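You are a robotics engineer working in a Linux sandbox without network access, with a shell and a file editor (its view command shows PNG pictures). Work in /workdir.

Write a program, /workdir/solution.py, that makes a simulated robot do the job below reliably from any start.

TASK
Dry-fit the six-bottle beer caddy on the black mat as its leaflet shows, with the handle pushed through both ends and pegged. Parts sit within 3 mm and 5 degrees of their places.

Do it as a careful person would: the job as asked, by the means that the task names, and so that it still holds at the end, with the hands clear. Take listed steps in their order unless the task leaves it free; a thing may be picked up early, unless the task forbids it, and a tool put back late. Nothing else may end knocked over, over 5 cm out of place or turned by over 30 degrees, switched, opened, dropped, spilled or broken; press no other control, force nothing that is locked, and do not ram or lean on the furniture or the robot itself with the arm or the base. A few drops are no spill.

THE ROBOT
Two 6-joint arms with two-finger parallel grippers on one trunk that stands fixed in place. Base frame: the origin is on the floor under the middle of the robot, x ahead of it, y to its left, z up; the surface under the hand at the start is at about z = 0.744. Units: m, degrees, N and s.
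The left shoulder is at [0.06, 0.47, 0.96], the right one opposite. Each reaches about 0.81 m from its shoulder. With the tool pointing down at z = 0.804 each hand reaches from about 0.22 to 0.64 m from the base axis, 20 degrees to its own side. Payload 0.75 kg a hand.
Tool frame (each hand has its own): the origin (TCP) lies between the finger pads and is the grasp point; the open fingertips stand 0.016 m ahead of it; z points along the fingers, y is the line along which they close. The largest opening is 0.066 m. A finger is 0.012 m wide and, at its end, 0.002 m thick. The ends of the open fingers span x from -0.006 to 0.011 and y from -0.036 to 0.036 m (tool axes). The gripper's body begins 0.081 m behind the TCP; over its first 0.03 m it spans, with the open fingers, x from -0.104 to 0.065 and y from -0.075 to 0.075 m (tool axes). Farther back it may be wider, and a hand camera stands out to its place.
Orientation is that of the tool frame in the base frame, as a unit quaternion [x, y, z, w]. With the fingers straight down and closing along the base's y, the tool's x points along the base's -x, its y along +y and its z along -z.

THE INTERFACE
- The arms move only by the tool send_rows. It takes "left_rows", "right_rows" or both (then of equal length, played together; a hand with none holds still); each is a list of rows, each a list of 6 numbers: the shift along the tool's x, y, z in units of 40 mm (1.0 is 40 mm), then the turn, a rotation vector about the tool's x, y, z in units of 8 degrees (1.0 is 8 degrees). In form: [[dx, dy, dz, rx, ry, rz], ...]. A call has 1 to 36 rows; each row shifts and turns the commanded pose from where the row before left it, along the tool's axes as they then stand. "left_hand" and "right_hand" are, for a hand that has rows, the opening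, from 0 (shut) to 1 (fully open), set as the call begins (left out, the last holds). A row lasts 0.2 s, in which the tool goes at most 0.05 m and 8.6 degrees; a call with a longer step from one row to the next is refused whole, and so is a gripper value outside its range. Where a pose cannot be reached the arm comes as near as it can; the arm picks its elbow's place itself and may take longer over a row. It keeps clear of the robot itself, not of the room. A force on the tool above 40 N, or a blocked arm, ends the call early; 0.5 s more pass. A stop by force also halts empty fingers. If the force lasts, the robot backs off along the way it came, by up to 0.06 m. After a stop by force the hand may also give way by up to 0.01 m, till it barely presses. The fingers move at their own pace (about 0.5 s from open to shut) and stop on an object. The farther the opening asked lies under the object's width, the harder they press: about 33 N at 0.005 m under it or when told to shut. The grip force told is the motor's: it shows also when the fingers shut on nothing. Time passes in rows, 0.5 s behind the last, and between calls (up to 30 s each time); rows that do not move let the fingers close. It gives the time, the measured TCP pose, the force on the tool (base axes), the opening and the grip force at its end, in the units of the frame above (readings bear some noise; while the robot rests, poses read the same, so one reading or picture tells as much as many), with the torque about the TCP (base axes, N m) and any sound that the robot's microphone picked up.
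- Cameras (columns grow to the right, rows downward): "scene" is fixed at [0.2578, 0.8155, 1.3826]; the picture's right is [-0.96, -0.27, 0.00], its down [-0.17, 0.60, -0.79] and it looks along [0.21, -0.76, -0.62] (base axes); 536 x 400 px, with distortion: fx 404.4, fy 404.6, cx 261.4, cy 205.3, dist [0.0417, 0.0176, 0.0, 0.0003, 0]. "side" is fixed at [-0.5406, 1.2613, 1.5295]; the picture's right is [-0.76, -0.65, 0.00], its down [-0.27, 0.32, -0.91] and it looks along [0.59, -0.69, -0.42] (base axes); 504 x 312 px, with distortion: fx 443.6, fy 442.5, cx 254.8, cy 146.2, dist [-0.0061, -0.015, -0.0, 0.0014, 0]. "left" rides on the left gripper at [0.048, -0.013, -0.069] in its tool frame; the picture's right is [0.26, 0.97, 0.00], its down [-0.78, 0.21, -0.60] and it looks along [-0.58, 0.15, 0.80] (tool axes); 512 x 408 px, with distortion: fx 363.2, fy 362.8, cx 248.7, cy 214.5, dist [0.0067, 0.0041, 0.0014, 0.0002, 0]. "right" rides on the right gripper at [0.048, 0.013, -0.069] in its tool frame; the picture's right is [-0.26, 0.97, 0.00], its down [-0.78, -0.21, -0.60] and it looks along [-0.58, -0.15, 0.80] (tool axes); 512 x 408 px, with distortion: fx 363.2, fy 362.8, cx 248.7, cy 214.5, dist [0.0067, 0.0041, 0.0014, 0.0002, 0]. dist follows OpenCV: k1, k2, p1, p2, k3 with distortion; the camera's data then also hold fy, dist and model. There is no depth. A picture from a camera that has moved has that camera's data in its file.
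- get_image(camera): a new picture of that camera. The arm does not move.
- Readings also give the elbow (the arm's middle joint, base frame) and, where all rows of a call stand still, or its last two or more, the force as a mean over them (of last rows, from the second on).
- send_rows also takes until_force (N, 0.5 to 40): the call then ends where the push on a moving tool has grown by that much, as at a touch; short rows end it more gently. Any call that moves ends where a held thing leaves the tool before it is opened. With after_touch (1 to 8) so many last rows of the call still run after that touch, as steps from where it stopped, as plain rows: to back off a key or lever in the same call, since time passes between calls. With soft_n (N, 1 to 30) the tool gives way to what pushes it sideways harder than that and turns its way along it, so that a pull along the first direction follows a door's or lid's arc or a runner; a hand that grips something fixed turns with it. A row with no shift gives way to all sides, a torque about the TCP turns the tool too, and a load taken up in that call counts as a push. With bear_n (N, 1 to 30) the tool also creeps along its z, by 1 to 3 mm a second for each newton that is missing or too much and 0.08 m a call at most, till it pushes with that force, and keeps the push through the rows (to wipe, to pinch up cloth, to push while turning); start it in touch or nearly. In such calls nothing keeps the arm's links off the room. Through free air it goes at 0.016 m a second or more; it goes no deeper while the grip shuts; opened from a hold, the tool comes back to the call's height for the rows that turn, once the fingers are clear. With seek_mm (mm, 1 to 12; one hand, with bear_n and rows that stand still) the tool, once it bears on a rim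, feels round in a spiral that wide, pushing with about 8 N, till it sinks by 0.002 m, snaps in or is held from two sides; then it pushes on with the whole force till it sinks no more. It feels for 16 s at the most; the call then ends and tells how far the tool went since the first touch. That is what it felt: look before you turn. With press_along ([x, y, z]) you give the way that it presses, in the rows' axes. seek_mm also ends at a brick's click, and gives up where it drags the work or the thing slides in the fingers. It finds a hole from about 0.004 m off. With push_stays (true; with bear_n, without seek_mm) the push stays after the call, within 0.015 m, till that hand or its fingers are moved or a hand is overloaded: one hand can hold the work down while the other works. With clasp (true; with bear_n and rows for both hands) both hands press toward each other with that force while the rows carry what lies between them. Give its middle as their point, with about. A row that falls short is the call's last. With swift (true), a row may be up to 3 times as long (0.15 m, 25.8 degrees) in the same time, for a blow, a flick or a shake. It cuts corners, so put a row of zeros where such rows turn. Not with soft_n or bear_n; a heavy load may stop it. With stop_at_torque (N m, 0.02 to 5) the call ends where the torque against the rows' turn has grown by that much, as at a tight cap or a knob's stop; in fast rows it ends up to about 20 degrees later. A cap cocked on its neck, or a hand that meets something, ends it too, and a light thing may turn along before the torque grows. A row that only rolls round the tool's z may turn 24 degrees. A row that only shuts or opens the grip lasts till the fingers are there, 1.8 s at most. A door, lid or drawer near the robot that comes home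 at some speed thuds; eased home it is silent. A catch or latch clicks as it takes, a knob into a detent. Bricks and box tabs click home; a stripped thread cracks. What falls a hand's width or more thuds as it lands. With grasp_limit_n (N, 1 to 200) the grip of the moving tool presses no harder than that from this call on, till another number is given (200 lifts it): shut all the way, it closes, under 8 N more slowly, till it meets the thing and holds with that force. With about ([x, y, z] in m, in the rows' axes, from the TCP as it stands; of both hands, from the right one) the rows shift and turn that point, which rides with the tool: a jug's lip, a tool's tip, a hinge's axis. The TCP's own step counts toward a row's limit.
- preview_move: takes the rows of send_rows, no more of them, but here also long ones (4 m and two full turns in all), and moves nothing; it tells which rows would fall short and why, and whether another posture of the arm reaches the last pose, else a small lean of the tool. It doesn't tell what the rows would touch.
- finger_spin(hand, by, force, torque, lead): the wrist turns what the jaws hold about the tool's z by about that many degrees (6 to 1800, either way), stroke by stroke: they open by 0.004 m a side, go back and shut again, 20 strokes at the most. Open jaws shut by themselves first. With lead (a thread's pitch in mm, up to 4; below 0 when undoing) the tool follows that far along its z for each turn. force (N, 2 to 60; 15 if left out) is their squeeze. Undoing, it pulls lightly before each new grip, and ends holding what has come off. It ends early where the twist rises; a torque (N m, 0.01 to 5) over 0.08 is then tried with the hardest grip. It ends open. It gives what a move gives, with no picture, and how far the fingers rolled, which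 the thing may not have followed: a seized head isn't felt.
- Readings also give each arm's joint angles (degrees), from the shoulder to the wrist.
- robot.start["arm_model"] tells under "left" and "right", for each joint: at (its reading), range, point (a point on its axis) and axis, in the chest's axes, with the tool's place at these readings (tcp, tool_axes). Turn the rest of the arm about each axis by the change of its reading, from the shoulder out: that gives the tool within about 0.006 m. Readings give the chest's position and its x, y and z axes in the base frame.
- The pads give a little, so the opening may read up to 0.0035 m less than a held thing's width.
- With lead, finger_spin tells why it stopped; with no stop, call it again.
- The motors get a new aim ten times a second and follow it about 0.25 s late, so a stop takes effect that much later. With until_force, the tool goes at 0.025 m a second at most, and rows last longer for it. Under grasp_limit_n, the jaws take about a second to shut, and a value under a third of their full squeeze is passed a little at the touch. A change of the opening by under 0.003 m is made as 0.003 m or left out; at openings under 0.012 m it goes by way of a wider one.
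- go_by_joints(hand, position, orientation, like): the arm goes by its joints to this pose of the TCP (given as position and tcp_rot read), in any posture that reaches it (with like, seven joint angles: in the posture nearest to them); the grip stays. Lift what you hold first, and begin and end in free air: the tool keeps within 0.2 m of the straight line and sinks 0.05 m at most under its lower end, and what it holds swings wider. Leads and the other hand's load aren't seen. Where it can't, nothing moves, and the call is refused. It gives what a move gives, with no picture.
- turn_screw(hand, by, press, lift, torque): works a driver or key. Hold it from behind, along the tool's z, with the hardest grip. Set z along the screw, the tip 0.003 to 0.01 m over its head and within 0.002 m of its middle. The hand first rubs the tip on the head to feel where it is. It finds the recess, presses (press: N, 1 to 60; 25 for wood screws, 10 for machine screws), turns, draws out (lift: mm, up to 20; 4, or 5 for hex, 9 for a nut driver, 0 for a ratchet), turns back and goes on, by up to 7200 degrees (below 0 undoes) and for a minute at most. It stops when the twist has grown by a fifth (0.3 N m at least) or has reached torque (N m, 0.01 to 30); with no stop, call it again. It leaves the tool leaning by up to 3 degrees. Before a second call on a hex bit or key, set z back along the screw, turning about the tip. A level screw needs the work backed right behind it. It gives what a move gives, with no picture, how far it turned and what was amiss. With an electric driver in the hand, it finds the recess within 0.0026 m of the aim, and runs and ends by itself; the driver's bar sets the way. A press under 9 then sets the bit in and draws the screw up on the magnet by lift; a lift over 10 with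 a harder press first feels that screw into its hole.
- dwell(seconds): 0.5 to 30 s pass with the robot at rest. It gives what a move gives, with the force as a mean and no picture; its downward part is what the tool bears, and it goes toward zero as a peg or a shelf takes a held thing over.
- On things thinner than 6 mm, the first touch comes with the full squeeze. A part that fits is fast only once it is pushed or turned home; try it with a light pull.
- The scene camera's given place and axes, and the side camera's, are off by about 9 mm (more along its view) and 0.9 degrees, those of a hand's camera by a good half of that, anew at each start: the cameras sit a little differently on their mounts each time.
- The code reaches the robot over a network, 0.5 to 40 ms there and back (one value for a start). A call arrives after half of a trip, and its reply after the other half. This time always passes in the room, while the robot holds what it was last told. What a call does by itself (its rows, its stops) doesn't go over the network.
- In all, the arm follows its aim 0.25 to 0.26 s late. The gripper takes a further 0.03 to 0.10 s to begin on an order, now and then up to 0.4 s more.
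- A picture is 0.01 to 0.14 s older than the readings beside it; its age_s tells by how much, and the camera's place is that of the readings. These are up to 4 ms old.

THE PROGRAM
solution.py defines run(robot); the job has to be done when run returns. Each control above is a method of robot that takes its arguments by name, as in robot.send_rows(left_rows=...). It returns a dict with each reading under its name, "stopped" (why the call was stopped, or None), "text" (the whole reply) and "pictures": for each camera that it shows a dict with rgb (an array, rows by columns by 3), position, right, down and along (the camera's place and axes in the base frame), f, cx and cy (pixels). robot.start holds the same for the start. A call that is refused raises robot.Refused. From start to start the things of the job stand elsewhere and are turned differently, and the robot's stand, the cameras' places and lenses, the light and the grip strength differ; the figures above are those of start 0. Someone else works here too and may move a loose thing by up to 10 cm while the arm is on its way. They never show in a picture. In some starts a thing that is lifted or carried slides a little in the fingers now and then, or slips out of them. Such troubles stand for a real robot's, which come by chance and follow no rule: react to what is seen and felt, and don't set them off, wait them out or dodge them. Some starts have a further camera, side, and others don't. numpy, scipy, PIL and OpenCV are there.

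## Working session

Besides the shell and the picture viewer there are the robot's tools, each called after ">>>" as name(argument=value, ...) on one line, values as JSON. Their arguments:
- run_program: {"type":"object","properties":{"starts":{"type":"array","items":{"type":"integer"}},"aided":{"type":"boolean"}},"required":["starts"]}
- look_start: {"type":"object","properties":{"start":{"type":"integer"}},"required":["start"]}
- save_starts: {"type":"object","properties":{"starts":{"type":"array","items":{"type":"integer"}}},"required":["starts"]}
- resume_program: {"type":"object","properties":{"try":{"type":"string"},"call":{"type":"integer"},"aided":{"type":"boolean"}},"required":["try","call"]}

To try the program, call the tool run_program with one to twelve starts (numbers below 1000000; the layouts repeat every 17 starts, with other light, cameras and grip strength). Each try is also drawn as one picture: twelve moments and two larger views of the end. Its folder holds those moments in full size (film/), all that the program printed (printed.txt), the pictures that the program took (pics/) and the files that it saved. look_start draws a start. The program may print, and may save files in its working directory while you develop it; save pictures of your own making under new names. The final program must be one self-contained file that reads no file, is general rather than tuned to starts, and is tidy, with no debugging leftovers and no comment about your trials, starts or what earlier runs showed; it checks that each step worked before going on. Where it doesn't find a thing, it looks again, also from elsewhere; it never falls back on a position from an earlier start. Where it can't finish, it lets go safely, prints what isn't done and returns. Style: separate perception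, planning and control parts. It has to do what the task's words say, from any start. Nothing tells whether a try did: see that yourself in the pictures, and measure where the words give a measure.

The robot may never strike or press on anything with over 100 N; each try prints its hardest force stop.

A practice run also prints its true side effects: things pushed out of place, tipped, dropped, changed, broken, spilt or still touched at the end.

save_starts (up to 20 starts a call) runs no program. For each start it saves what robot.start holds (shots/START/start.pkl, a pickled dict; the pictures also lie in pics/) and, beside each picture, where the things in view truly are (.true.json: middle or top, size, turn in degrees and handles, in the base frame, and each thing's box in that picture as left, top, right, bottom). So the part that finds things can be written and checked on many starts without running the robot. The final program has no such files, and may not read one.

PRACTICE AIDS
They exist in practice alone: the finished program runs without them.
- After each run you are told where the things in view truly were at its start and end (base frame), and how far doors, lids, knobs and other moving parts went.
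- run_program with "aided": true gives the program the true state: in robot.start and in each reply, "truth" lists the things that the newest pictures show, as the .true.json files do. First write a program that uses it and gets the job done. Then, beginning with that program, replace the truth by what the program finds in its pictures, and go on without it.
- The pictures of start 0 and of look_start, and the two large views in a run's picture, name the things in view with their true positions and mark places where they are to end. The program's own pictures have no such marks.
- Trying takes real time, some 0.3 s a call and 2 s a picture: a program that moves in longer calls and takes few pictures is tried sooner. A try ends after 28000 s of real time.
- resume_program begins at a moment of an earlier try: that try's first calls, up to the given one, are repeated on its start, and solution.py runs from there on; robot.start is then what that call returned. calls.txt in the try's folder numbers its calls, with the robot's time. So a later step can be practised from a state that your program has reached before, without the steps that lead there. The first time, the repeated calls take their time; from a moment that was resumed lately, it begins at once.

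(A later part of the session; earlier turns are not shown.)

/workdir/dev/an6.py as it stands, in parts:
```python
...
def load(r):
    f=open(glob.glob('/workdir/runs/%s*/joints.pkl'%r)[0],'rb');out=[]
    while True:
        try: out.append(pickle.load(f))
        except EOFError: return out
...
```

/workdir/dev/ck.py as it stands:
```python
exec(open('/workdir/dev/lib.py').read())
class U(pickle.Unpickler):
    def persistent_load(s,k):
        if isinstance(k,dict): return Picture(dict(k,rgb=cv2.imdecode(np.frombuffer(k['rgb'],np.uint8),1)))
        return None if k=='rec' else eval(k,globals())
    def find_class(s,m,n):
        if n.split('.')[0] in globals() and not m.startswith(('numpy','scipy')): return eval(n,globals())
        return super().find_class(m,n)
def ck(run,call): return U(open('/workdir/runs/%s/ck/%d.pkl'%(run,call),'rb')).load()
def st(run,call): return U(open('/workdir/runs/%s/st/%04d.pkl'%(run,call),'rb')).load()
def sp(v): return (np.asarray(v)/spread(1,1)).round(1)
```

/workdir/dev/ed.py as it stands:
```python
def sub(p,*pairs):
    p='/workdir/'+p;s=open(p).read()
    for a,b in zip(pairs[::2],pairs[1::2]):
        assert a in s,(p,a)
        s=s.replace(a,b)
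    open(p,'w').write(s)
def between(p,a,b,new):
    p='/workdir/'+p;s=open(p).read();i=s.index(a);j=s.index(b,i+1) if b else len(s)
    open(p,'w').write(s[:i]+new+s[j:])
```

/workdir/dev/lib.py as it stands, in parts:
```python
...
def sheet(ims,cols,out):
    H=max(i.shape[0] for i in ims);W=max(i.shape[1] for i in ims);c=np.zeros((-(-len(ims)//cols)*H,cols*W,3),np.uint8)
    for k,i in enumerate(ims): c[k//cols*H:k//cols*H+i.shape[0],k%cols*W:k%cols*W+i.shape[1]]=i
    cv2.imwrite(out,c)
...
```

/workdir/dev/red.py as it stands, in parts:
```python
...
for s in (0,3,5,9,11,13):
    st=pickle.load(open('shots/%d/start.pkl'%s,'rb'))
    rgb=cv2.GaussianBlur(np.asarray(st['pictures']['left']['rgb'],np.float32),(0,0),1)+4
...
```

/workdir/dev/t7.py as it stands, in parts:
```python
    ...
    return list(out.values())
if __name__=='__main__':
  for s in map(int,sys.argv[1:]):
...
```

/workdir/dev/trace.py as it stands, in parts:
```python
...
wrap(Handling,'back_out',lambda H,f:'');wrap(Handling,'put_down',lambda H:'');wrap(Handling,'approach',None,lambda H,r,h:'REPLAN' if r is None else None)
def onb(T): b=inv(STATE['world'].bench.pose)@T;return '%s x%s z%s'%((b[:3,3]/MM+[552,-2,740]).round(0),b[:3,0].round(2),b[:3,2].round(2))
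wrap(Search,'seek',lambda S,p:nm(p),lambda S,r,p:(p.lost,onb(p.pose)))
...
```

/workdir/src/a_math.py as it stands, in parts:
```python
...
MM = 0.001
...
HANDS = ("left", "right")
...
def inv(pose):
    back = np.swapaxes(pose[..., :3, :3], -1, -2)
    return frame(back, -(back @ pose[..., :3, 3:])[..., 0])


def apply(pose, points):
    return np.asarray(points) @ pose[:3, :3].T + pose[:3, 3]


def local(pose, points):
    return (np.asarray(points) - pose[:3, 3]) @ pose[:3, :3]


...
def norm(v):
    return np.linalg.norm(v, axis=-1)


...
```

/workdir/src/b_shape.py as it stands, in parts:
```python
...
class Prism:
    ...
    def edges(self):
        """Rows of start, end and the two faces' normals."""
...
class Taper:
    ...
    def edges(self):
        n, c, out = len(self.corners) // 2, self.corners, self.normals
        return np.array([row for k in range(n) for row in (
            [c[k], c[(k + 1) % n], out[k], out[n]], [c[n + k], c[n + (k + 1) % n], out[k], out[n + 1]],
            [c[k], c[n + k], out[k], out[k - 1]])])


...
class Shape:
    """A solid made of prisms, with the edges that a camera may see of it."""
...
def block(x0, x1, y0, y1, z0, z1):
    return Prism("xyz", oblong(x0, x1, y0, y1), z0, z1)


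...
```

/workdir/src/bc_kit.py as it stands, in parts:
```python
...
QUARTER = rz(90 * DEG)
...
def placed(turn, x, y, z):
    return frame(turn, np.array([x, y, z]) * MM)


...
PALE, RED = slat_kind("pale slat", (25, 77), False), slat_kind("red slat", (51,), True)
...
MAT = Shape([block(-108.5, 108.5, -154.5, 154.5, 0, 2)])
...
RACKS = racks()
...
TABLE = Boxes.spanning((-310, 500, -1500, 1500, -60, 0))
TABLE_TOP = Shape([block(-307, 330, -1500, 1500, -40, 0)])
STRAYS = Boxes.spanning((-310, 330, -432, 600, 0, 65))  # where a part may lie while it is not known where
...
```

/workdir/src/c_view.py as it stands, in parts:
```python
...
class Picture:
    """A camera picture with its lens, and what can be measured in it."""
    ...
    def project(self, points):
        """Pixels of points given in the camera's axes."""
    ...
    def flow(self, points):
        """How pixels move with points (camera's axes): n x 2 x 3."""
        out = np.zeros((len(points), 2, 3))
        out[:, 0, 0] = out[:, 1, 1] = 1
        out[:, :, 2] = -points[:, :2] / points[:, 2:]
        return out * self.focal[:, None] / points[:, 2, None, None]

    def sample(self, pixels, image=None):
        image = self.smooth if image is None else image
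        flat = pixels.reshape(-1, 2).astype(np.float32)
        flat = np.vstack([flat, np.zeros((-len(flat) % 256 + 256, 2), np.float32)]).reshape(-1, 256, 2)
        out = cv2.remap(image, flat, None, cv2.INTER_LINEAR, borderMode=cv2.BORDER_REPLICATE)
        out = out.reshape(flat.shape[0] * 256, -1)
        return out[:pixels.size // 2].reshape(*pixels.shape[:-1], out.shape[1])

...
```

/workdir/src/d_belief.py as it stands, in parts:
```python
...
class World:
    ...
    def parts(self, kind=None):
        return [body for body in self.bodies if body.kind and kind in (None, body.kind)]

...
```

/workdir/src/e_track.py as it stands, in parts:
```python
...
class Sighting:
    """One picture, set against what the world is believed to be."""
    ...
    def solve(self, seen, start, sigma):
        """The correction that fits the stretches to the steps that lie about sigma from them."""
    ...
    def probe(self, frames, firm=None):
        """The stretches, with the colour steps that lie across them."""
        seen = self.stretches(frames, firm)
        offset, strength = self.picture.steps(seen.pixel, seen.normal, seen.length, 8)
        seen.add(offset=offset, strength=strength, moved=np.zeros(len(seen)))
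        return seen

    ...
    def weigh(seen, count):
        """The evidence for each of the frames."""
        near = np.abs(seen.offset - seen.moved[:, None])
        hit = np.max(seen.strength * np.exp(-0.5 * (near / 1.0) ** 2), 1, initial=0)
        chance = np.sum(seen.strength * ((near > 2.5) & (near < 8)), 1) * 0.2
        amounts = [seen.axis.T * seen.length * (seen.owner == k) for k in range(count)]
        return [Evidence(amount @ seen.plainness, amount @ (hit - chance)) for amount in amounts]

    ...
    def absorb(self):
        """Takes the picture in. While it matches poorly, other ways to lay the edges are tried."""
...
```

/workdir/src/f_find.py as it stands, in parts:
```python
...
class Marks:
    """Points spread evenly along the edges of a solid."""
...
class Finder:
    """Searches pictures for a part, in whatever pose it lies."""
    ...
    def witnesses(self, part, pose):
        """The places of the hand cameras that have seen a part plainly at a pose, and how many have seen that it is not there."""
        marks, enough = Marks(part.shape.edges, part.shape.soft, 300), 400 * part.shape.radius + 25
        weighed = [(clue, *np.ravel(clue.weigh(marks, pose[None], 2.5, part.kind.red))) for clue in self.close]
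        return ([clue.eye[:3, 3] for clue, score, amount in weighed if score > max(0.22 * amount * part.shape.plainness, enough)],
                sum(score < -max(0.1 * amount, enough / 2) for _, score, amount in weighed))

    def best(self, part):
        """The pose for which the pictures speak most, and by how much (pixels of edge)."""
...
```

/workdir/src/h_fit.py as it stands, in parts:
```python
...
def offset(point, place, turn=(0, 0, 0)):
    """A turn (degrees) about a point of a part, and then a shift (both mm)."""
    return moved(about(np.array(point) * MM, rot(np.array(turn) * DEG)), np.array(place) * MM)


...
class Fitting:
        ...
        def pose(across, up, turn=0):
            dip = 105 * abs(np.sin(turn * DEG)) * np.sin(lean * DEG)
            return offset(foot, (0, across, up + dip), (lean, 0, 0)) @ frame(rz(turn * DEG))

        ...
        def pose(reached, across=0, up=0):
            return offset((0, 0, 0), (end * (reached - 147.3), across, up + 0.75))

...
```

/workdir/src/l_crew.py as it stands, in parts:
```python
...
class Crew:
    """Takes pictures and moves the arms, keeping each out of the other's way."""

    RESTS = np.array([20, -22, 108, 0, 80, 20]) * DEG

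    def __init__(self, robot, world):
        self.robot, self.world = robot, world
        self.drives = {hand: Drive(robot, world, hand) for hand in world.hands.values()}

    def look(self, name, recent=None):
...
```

View /workdir/v/a.png

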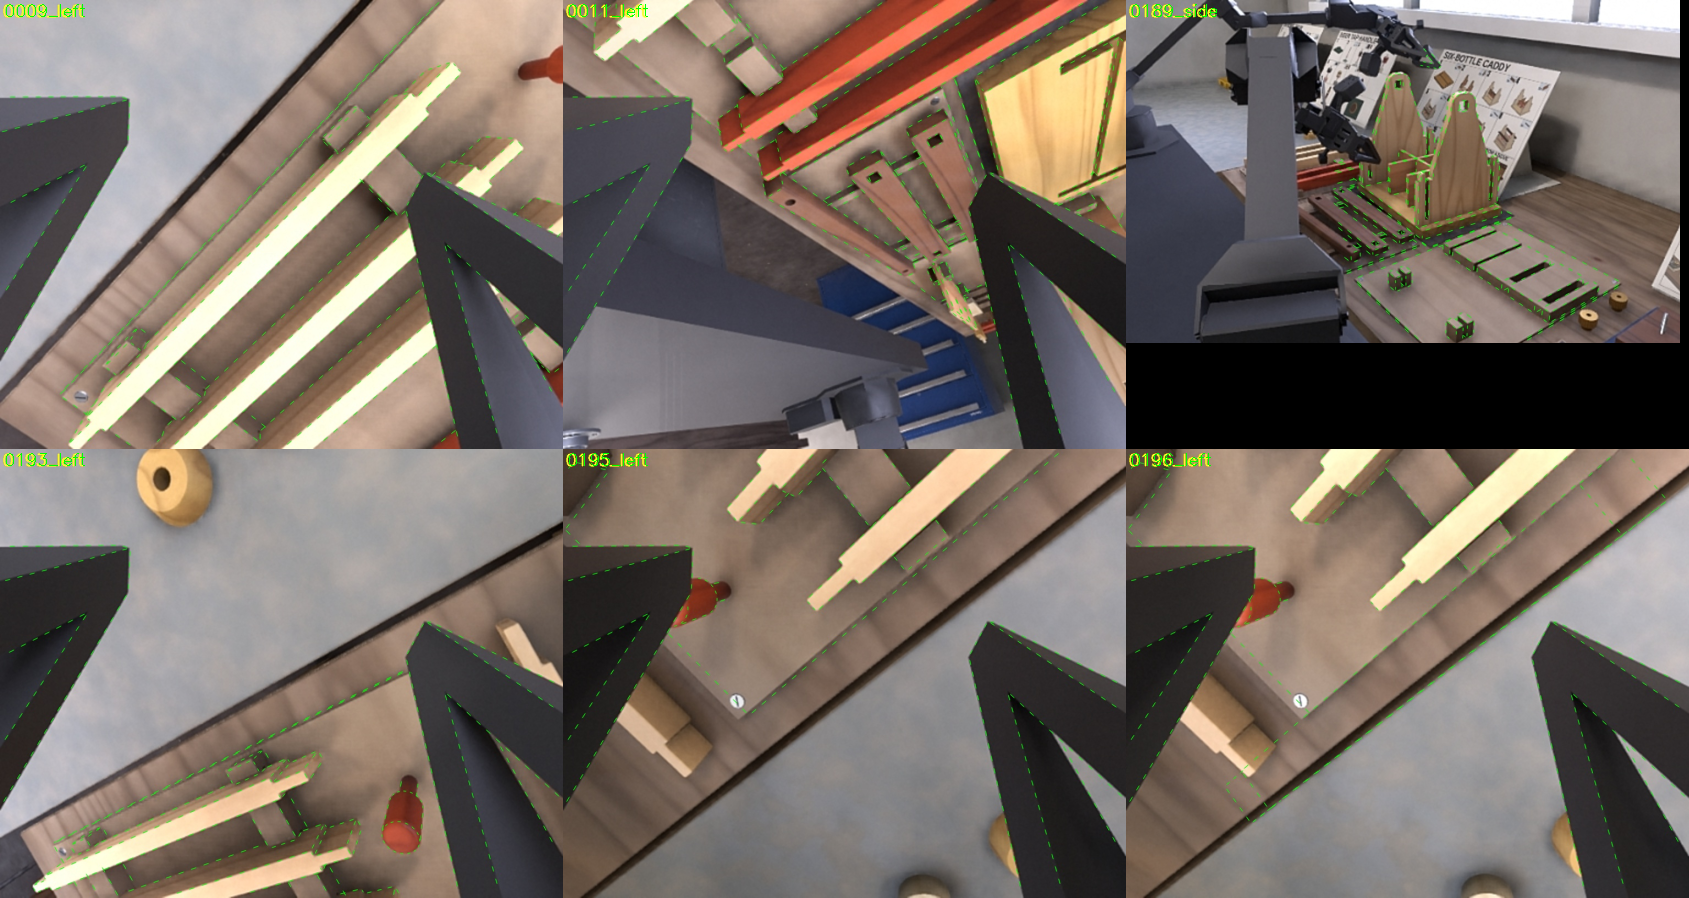

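```bash
cd /workdir && ls shots | tr '\n' ' '; ls shots/17 shots/17/pics; cat > /tmp/t.py <<'EOF'
exec(open('/workdir/dev/lib.py').read())
ims=[]
for s in (17,18,19,20,21,22,23,24,25,28,31,43):
    d=pickle.load(open('shots/%d/start.pkl'%s,'rb'))['pictures']['scene'];p=Picture(d)
    X,Y=np.meshgrid(np.linspace(.85,.2,325),np.linspace(.65,.15,250),indexing='ij')
    P=np.dstack([X,Y,0*X+.74]);im=p.sample(p.project(local(p.told,P.reshape(-1,3))).reshape(325,250,2),p.rgb)[...,::-1].astype(np.uint8).copy()
    cv2.putText(im,str(s),(4,20),0,.6,(0,255,255),2);ims.append(im)
sheet(ims,6,'v/a.png')
EOF
python3 /tmp/t.py
```

```text
0 1 10 11 12 13 14 15 16 17 18 19 2 20 21 22 23 24 25 26 27 28 29 3 30 31 32 33 4 43 45 48 5 6 7 8 9 shots/17:
pics
start.pkl

shots/17/pics:
000_left.json
000_left.png
000_left.true.json
000_right.json
000_right.png
000_right.true.json
000_scene.json
000_scene.png
000_scene.true.json
000_side.json
000_side.png
000_side.true.json
```

View /workdir/v/a.png

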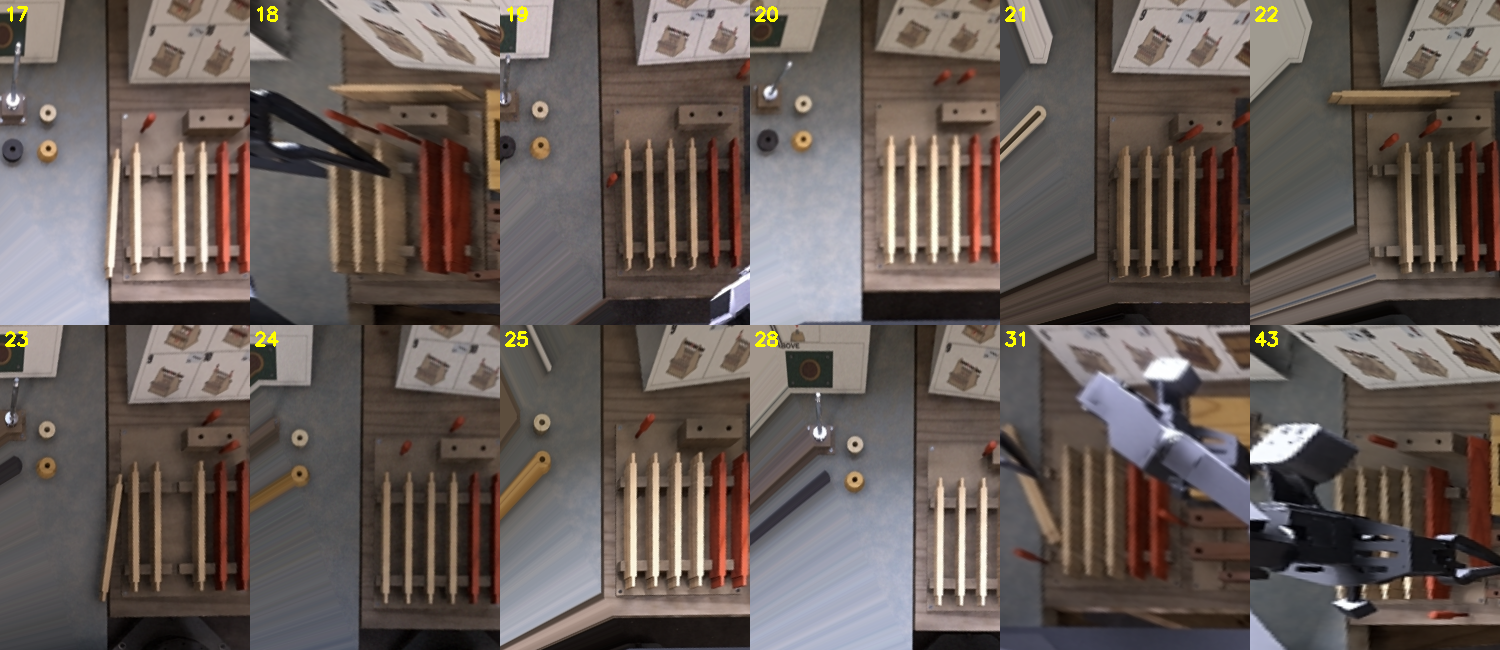

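```bash
cd /workdir && cat > /tmp/t.py <<'EOF'
exec(open('/workdir/dev/ck.py').read())
for run,c,x in (('022_start35',9,(-.25,-.05)),('022_start35',195,(-.02,.05)),('022_start35',193,(-.2,0))):
    W,name,pic,b=st(run,c);S=Sighting(W,name,pic);S.absorb();ys=np.arange(425,456)
    X,Y=np.meshgrid(np.linspace(*x,40),ys*MM,indexing='ij');P=apply(W.bench.pose,np.dstack([X,Y,0*X]).reshape(-1,3))
    v=pic.sample(pic.project(local(S.camera.pose,P)).reshape(40,-1,2),pic.rgb).mean(2);print(local(W.bench.pose,S.camera.pose[:3,3]),dict(zip(ys.tolist(),np.median(v,0).astype(int).tolist())))
ims=[]
for run,c in (('022_start35',189),('022_start35',188)):
    W,name,pic,b=st(run,c);S=Sighting(W,name,pic);S.absorb()
    X,Y=np.meshgrid(np.linspace(.35,-.35,350),np.linspace(.7,-.7,700),indexing='ij');P=apply(W.bench.pose,np.dstack([X,Y,0*X]).reshape(-1,3))
    ims.append(pic.sample(pic.project(local(S.camera.pose,P)).reshape(350,-1,2),pic.rgb)[...,::-1].astype(np.uint8))
sheet(ims,2,'v/a.png')
EOF
python3 /tmp/t.py
```

```text
[-0.078  0.439  0.205] {425: 144, 426: 145, 427: 147, 428: 148, 429: 148, 430: 149, 431: 150, 432: 152, 433: 153, 434: 154, 435: 155, 436: 155, 437: 153, 438: 136, 439: 116, 440: 53, 441: 56, 442: 56, 443: 57, 444: 112, 445: 163, 446: 184, 447: 189, 448: 191, 449: 192, 450: 192, 451: 192, 452: 191, 453: 192, 454: 192, 455: 193}
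[-0.045  0.399  0.185] {425: 101, 426: 101, 427: 102, 428: 102, 429: 102, 430: 103, 431: 103, 432: 103, 433: 104, 434: 105, 435: 104, 436: 105, 437: 106, 438: 102, 439: 57, 440: 24, 441: 29, 442: 38, 443: 52, 444: 75, 445: 109, 446: 131, 447: 136, 448: 137, 449: 138, 450: 138, 451: 138, 452: 137, 453: 137, 454: 137, 455: 138}
[0.082 0.445 0.205] {425: 115, 426: 118, 427: 118, 428: 120, 429: 121, 430: 123, 431: 123, 432: 125, 433: 125, 434: 127, 435: 129, 436: 128, 437: 127, 438: 119, 439: 97, 440: 79, 441: 66, 442: 64, 443: 64, 444: 79, 445: 131, 446: 156, 447: 160, 448: 163, 449: 164, 450: 163, 451: 163, 452: 164, 453: 164, 454: 164, 455: 164}
```

View /workdir/v/a.png

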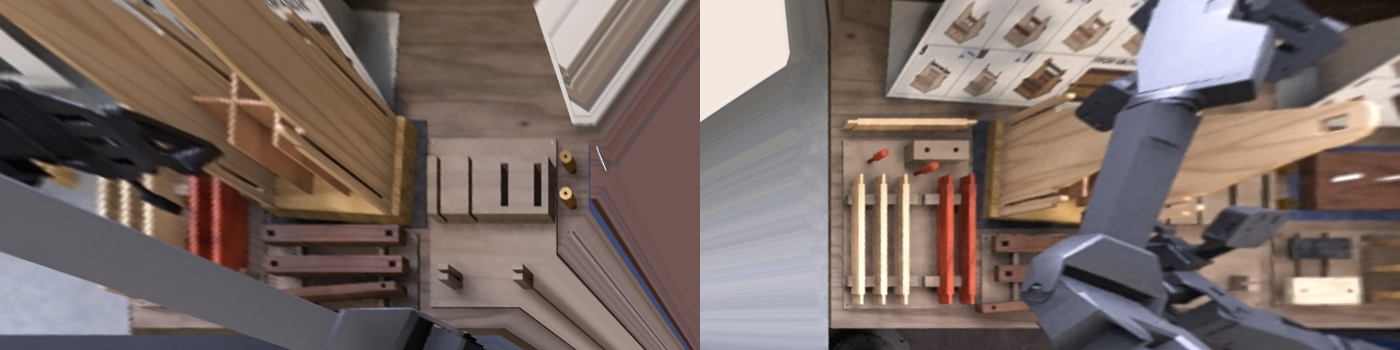

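```bash
cd /workdir && cat > /tmp/e.py <<'EOF'
exec(open('/workdir/dev/ed.py').read())
sub('src/bc_kit.py','TABLE_TOP = Shape([block(-307, 330, -1500, 1500, -40, 0)])','TABLE_TOP = Shape([block(-307, 330, -1500, 439, -40, 0), block(-400, 330, 444.3, 1500, -40, 0)], boxes=TABLE)')
EOF
python3 /tmp/e.py; cat > dev/t_find2.py <<'EOF'
exec(open('/workdir/dev/ck.py').read())
def sights(run,calls):
    out=[]
    for c in calls:
        W,name,pic,b=st(run,c);S=Sighting(W,name,pic);S.absorb();out.append(S)
    return W,out
def onb(W,T): b=inv(W.bench.pose)@T;return '%s x%s z%s'%((b[:3,3]/MM+[552,-2,740]).round(0),b[:3,0].round(2),b[:3,2].round(2))
def report(F,p,T): return '%s %s %s'%(onb(F.world,T),F.witnesses(p,T)[1],[tuple(int(v[0]) for v in c.weigh(Marks(p.shape.edges,p.shape.soft,300),T[None],2.5,p.kind.red)) for c in F.clues])
if __name__=='__main__':
  for calls in ((188,189),(188,189,193),(188,189,193,195),(3,5,7,9)):
    W,Ss=sights('022_start35',calls);p=W.parts(PALE)[0];F=Finder(W,Ss)
    true=W.bench.pose@placed(QUARTER,647-552,293,13)
    print('true',report(F,p,true))
    for k in range(2):
        T,s=F.best(p);print(calls,int(s),report(F,p,T))
EOF
python3 dev/t_find2.py
```

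```text
true [647. 291. 753.] x[ 0.  1. -0.] z[-0. -0.  1.] 0 [(102, 394), (0, 0)]
(188, 189) 165 [650. 283. 759.] x[ 0.02 -1.   -0.04] z[-0.43 -0.04  0.9 ] 0 [(167, 367), (0, 0)]
(188, 189) 164 [651. 281. 758.] x[-0.02  1.    0.03] z[-0.44 -0.04  0.9 ] 0 [(167, 362), (0, 0)]
true [647. 291. 753.] x[ 0.  1. -0.] z[-0. -0.  1.] 0 [(101, 394), (0, 0), (1, 60)]
(188, 189, 193) 176 [652. 293. 755.] x[-0.01 -1.    0.01] z[ 0.4  -0.01 -0.92] 0 [(167, 389), (0, 0), (-8, 141)]
(188, 189, 193) 177 [629. 302. 803.] x[ 0.21  0.86 -0.46] z[ 0.37 -0.5  -0.78] 0 [(149, 343), (0, 0), (6, 99)]
true [647. 291. 753.] x[ 0.  1. -0.] z[-0. -0.  1.] 0 [(101, 394), (0, 0), (1, 60), (67, 363)]
(188, 189, 193, 195) 232 [502. 427. 746.] x[-1.    0.    0.01] z[-0.   -1.   -0.09] 0 [(-12, 219), (0, 0), (-60, 668), (287, 882)]
(188, 189, 193, 195) 297 [647. 293. 755.] x[ 0.02  1.   -0.02] z[ 0.02 -0.02 -1.  ] 0 [(105, 402), (0, 0), (13, 62), (119, 314)]
true [647. 291. 753.] x[-0.  1.  0.] z[0. 0. 1.] 0 [(10, 130), (0, 0), (0, 0), (0, 0)]
(3, 5, 7, 9) 295 [516. 428. 748.] x[-1.   -0.   -0.01] z[-0.    0.99 -0.12] 1 [(0, 0), (-43, 215), (-10, 193), (322, 786)]
(3, 5, 7, 9) 378 [436. 428. 751.] x[-1.    0.    0.02] z[-0.    0.99 -0.12] 1 [(0, 0), (-45, 227), (3, 272), (369, 1130)]
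```

```bash
cd /workdir && cat > /tmp/t.py <<'EOF'
__name__='x'
exec(open('/workdir/dev/t_find2.py').read())
W,Ss=sights('022_start35',(9,195));F=Finder(W,Ss);ims=[]
for c in F.clues:
    im=c.picture.rgb[...,::-1].astype(np.uint8).copy();im[~c.unknown]=im[~c.unknown]*[1,.5,.5];im[c.edges.strength>.3]=(0,255,0);ims.append(cv2.resize(im,None,fx=1.5,fy=1.5))
sheet(ims,2,'v/a.png')
EOF
python3 /tmp/t.py
```

```text
(no output)
```

View /workdir/v/a.png

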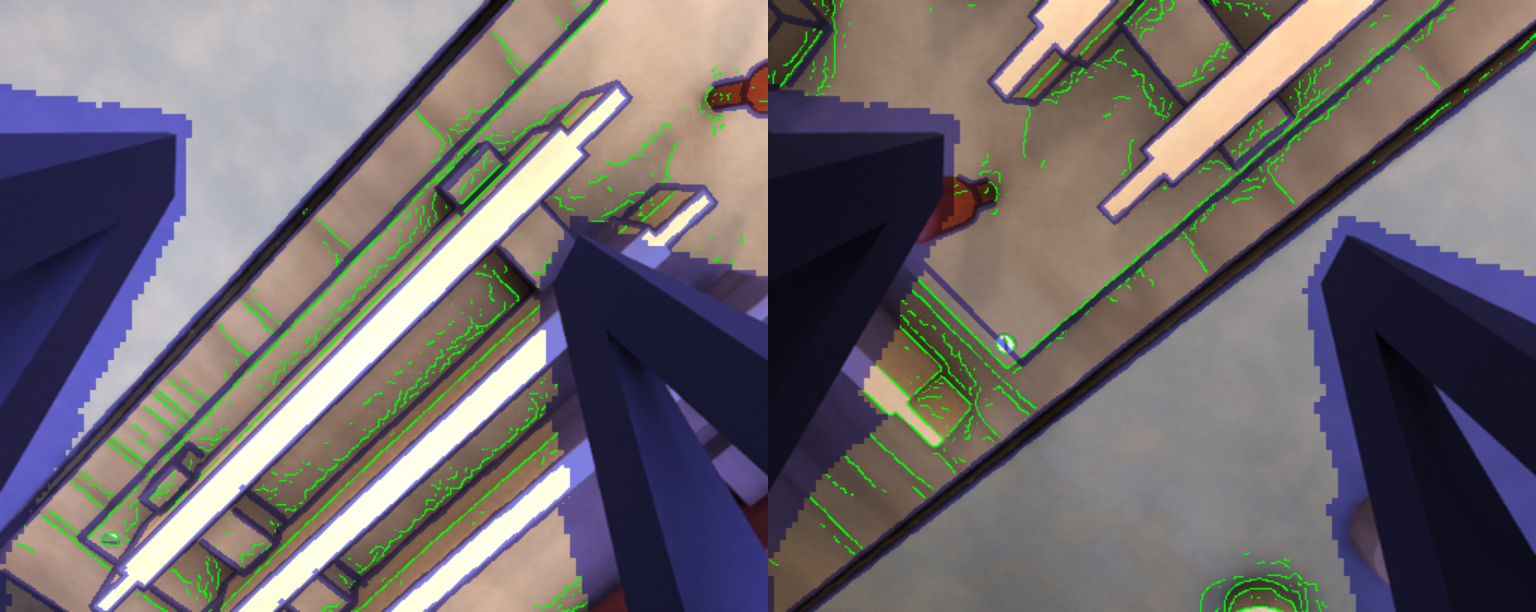

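```bash
cd /workdir && cat > dev/t_racks.py <<'EOF'
exec(open('/workdir/dev/ck.py').read())
from collections import defaultdict
D=defaultdict(list)
for run in ('022_start35','022_start60','022_start41','022_start47'):
    fs=sorted(glob.glob('runs/%s/st/*.pkl'%run));fs=[f for f in fs if int(f[-8:-4])<(700 if run.endswith('35') else 190)]
    for f in fs[::2]:
        W,name,pic,b=st(run,int(f[-8:-4]))
        if name not in HANDS: continue
        S=Sighting(W,name,pic);S.absorb();fr=W.bodies[:4];seen=S.probe(fr)
        if not len(seen): continue
        k=np.argmax(seen.strength*np.exp(-.5*(seen.offset/5)**2),1);off=seen.offset[np.arange(len(k)),k];stg=seen.strength[np.arange(len(k)),k]
        pull=np.einsum('ni,nij->nj',seen.normal,pic.flow(local(S.camera.pose,seen.point))@S.camera.pose[:3,:3].T)
        for i in np.flatnonzero(stg>.4):
            B=fr[seen.owner[i]];e=seen.edge[i]%1000;n=B.shape.edges[e,2:]@B.pose[:3,:3].T
            D[(seen.owner[i],e)].append((*(n@pull[i]*MM),off[i]))
for (o,e),v in sorted(D.items()):
    v=np.array(v);E=(RACKS+[MAT])[o].edges[e]
    if len(v)<60 or norm(E[1]-E[0])<.03: continue
    w=np.ones(len(v))
    for _ in range(20):
        x=np.linalg.solve((v[:,:2].T*w)@v[:,:2]+np.eye(2)*3,(v[:,:2].T*w)@v[:,2]);r=v[:,2]-v[:,:2]@x;w=1/(1+(r/.8)**2)
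    if np.abs(x).max()>.5: print(o,e,len(v),(E[0]/MM).round(1),(E[1]/MM).round(1),E[2].round(0),E[3].round(0),x.round(1),'inl %.2f'%np.mean(np.abs(r)<1))
EOF
python3 dev/t_racks.py
```

```text
0 4 230 [ 62. 165.   4.] [ 62. 418.   4.] [1. 0. 0.] [0. 0. 1.] [0.3 2. ] inl 0.24
0 6 378 [ 62. 418.   0.] [-268.  418.    0.] [0. 1. 0.] [ 0.  0. -1.] [-1.3 -0.8] inl 0.51
0 7 819 [ 62. 418.   4.] [-268.  418.    4.] [0. 1. 0.] [0. 0. 1.] [-1.4 -1.9] inl 0.55
0 13 83 [ 26.3 190.3  25. ] [ 63.  190.3  25. ] [ 0. -1.  0.] [0. 0. 1.] [-0.   1.8] inl 0.12
0 21 178 [ 26.3 297.7   4. ] [ 26.3 190.3   4. ] [-1.  0.  0.] [ 0.  0. -1.] [-0.6  1.4] inl 0.15
0 22 188 [ 26.3 297.7  25. ] [ 26.3 190.3  25. ] [-1.  0.  0.] [0. 0. 1.] [4.6 5.9] inl 0.47
1 3 456 [-119. -140.    0.] [-119.  140.    0.] [1. 0. 0.] [ 0.  0. -1.] [-0.4 -2.5] inl 0.71
1 9 83 [-273.  140.    0.] [-273. -140.    0.] [-1.  0.  0.] [ 0.  0. -1.] [-1.  -0.2] inl 0.61
1 10 112 [-273.  140.    4.] [-273. -140.    4.] [-1.  0.  0.] [0. 0. 1.] [-0.3 -0.8] inl 0.65
3 4 575 [ 108.5 -154.5    2. ] [108.5 154.5   2. ] [1. 0. 0.] [0. 0. 1.] [-0.6  0. ] inl 0.87
3 9 604 [-108.5  154.5    0. ] [-108.5 -154.5    0. ] [-1.  0.  0.] [ 0.  0. -1.] [-0.1 -0.9] inl 0.71
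```

```bash
cd /workdir && ls && wc -l src/*.py && cat dev/cfg && ls runs
```

```text
build.py
dev
grid.py
mont.py
pics
runs
shots
solution.py
src
src_bak_ctx5
src_bak_ctx6
start0
up.py
v
   123 src/a_math.py
   234 src/b_shape.py
   112 src/bb_robot.py
   129 src/bc_kit.py
   184 src/c_view.py
   320 src/d_belief.py
   290 src/e_track.py
   194 src/f_find.py
   142 src/g_space.py
   189 src/h_fit.py
   272 src/i_grip.py
   133 src/j_look.py
   153 src/k_drive.py
   143 src/l_crew.py
   276 src/m_work.py
   176 src/n_job.py
  3070 total
dict()
020_start13
020_start7
021_start1
021_start9
022_start35
022_start41
022_start47
022_start60
```

```bash
cd /workdir && cat src/bc_kit.py
```

```text
# ---------------------------------------------------------------- the kit and its bench

QUARTER = rz(90 * DEG)
TURNS_Z = [np.eye(4), frame(rz(np.pi))]
TURNS_XZ = TURNS_Z + [frame(rx(np.pi)), frame(ry(np.pi))]
MORTISE, CROSSING, SLOT, POST, BORE = 112, 35.85, 76.1, 84.5, 127.2  # mm from the floor's middle


class Kind:
    """One sort of part: its solid, the turns that leave it unchanged, and its places in the floor's axes."""

    def __init__(self, name, shape, twins, places, red=False):
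        self.name, self.shape, self.twins, self.places, self.red = name, shape, np.array(twins), places, red
        volumes = np.prod(2 * shape.boxes.halves, 1)
        self.weight, self.centre = 9.81 * 560 * volumes.sum(), volumes @ shape.boxes.poses[:, :3, 3] / volumes.sum()


def placed(turn, x, y, z):
    return frame(turn, np.array([x, y, z]) * MM)


def floor_kind():
    inner, outer = MORTISE - 6.4, MORTISE + 6.4
    mortises = [oblong(s * inner, s * outer, -40.5, 40.5) for s in (1, -1)]
    with_groove = mirrored([(inner, -3.4), (inner, -40.5), (outer, -40.5), (outer, 40.5), (inner, 40.5), (inner, 3.4)])
    outline = oblong(-132, 132, -95, 95)
    shape = Shape([Prism("xyz", outline, -18, -6, mortises), Prism("xyz", outline, -6, 0, [with_groove])],
                  boxes=Boxes.spanning((-inner, inner, -40.5, 40.5, -18, 0), (-132, 132, 40.5, 95, -18, 0), (-132, 132, -95, -40.5, -18, 0),
                                       (outer, 132, -40.5, 40.5, -18, 0), (-132, -outer, -40.5, 40.5, -18, 0)))
    return Kind("floor", shape, TURNS_Z, [])


def panel_kind():
    half = [(38, -16), (40, -14), (40, 0), (95, 0), (95, 90), (89.4, 90), (89.4, 103), (87.4, 105), (81.6, 105),
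            (79.6, 103), (79.6, 12), (72.6, 12), (72.6, 88.5), (71.1, 90), (63.7, 90), (63.7, 106), (27.8, 206.8),
            (27.3, 222.5), (21.2, 235), (8, 240)]
    side = Boxes.join([Boxes.spanning((79.6, 89.4, -6, 6, 90, 105)),
                       Boxes.spanning((-30, 0, -6, 6, 0, 107)).at(placed(ry(-np.arctan2(35.9, 100.8)), 63.7, 0, 106))])
    boxes = Boxes.join([Boxes.spanning((-40, 40, -6, 6, -16, 0), (-95, 95, -6, 6, 0, 90), (-63.7, 63.7, -6, 6, 90, 106),
                                       (-27.8, 27.8, -6, 6, 106, 240)), *[side.at(turn) for turn in TURNS_Z]])
    shape = Shape([Prism("xzy", mirrored(half), -6, 6, [oblong(-9.7, 9.7, 207.1, 226.6)])], boxes=boxes)
    return Kind("end panel", shape, TURNS_Z, [placed(QUARTER, s * MORTISE, 0, 0) for s in (1, -1)])


def long_divider_kind():
    outer, inner = CROSSING + 3.45, CROSSING - 3.45
    half = [(102, 0), (105, 3), (105, 76), (outer + 2, 76), (outer, 74), (outer, 41), (inner, 41), (inner, 74),
            (inner - 2, 76)]
    return Kind("long divider", Shape([Prism("xzy", mirrored(half), -3, 3)]), TURNS_Z, [placed(np.eye(3), 0, 0, -6)])


def short_divider_kind():
    half = [(3.5, 35.5), (3.5, 2), (5.5, 0), (67.5, 0), (67.5, 70)]
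    return Kind("short divider", Shape([Prism("xzy", mirrored(half), -3, 3)]), TURNS_Z,
                [placed(QUARTER, s * CROSSING, 0, 0) for s in (1, -1)])


def slat_kind(name, heights, red):
    shape = Shape([Prism("xyz", mirrored([(105.2, -6), (105.2, -2.9), (124, -2.9), (124, 2.9), (105.2, 2.9), (105.2, 6)]), -13, 13)],
                  boxes=Boxes.spanning((-105.2, 105.2, -6, 6, -13, 13), (-124, 124, -2.9, 2.9, -13, 13)))
    return Kind(name, shape, TURNS_XZ, [placed(np.eye(3), 0, s * SLOT, z) for z in heights for s in (1, -1)], red)


def rail_kind():
    holes = [oblong(s * MORTISE - 6.7, s * MORTISE + 6.7, -5.6, 5.6) for s in (1, -1)]
    return Kind("top rail", Shape([Prism("xyz", oblong(-130, 130, -16, 16), -5.5, 5.5, holes)]), TURNS_XZ,
                [placed(np.eye(3), 0, s * POST, 95.5) for s in (1, -1)])


def handle_kind():
    section = mirrored([(8.3, -9), (9, -8.3), (9, 8.3), (8.3, 9)])
    rims = [ring_mark(s * BORE, 0, z, 4.5) for s in (1, -1) for z in (9, -9)]
    return Kind("handle", Shape([Prism("yzx", section, -147.3, 147.3)], rims, rounded=True), TURNS_XZ,
                [placed(np.eye(3), 0, 0, 216.1)])


def peg_kind():
    shape = Shape([Prism("xyz", circle(0, 0, 7.5), 0, 25), Prism("xyz", circle(0, 0, 4), -26, 0)])
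    return Kind("peg", shape, [frame(rz(k * 15 * DEG)) for k in range(24)],
                [placed(np.eye(3), s * BORE, 0, 225.1) for s in (1, -1)], red=True)


FLOOR, PANEL, LONG, SHORT = floor_kind(), panel_kind(), long_divider_kind(), short_divider_kind()
PALE, RED = slat_kind("pale slat", (25, 77), False), slat_kind("red slat", (51,), True)
RAIL, HANDLE, PEG = rail_kind(), handle_kind(), peg_kind()
CADDY = Boxes.spanning((-135, 135, -100, 100, 0, 250))  # the room that it takes above its floor

# The bench's axes: the origin on the table under the mat's middle, x away from the robot, y to the left.
TABLE_HEIGHT = 0.74
MAT = Shape([block(-108.5, 108.5, -154.5, 154.5, 0, 2)])
ON_MAT = placed(QUARTER.T, 0, 0, 20)
NOTCHES = 187.2 + 42.1 * np.arange(6)


def racks():
    """The plates and racks that are screwed to the bench."""
    walls = np.r_[171, np.c_[NOTCHES - 6.6, NOTCHES + 6.6].ravel(), 413]
    comb = [(171, 4), *[(y, z) for a, b in walls.reshape(-1, 2) for y, z in ((a, 10), (a, 19.5), (b, 19.5), (b, 10))][1:-1],
            (413, 4)]
    spans = [(-223.5, -203.4), (-63.2, -43.2)]
    teeth = Boxes.spanning(*[(*span, a, b, 4, 19.5) for span in spans for a, b in walls.reshape(-1, 2)])
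    slats = [block(-268, 62, 165, 418, 0, 4), block(26.3, 63, 190.3, 297.7, 4, 25)]
    rails = [block(-273, -119, -140, 140, 0, 4), *[block(-271, -122, s * 75, s * 85, 4, 12) for s in (1, -1)]]
    boards = [block(-266.5, 68, -416, -165, 0, 4),
              *[block(-101, 9, a, b, 4, 21.6) for a, b in ((-201.3, -183), (-261.3, -208.7), (-323, -268.7), (-386.8, -336.6), (-413, -400.2))],
              *[block(-217 + t * 3.7, -217 + t * 15.3, -290.5 + s * 59.5, -290.5 + s * 80, 4, 28) for s in (1, -1) for t in (1, -1)]]
    holes = [ring_mark(44.6, y, 25, 5) for y in (216, 272.2)]
    return [Shape(slats + [Prism("yzx", comb, *span) for span in spans], holes, boxes=Boxes.join([teeth, Shape(slats).boxes])),
            Shape(rails), Shape(boards)]


RACKS = racks()
# Each part in its rack, with its play there along and across (mm) and in turn (degrees).
RACKED = [(FLOOR, ON_MAT, (6, 6, 2.5)), *[(PANEL, placed(np.eye(3), -47, y, 22), (2, 0.7, 0.3)) for y in (-330.3, -393.8)],
          (LONG, placed(QUARTER, -217, -290.7, 8), (5, 0.5, 0.3)),
          *[(SHORT, placed(np.eye(3), -47, y, 6), (4, 0.7, 0.3)) for y in (-205.3, -265.3)],
          *[(RED if k < 2 else PALE, placed(np.eye(3), -133, y, 23), (7, 0.6, 0.3)) for k, y in enumerate(NOTCHES)],
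          *[(RAIL, placed(QUARTER, x, 0, 17.5), (6, 5, 2.5)) for x in (-140, -202)],
          (HANDLE, placed(QUARTER, -260, -10, 21), (15, 6, 2.5))]
# The table, the wall, the leaflet and the neighbours' things, none of which may be touched.
TABLE = Boxes.spanning((-310, 500, -1500, 1500, -60, 0))
TABLE_TOP = Shape([block(-307, 330, -1500, 439, -40, 0), block(-400, 330, 444.3, 1500, -40, 0)], boxes=TABLE)
STRAYS = Boxes.spanning((-310, 330, -432, 600, 0, 65))  # where a part may lie while it is not known where
SURROUNDINGS = Boxes.join([
    Boxes.spanning((330, 500, -1500, 1500, 0, 1200), (-310, 330, -1100, -432, 0, 45), (-310, 330, 600, 1500, 0, 140),
                   (130, 330, -1100, -470, 0, 260)),
    Boxes.spanning((0, 120, -50, 400, 0, 295)).at(placed(ry(28 * DEG), 128, 0, 0))])
```

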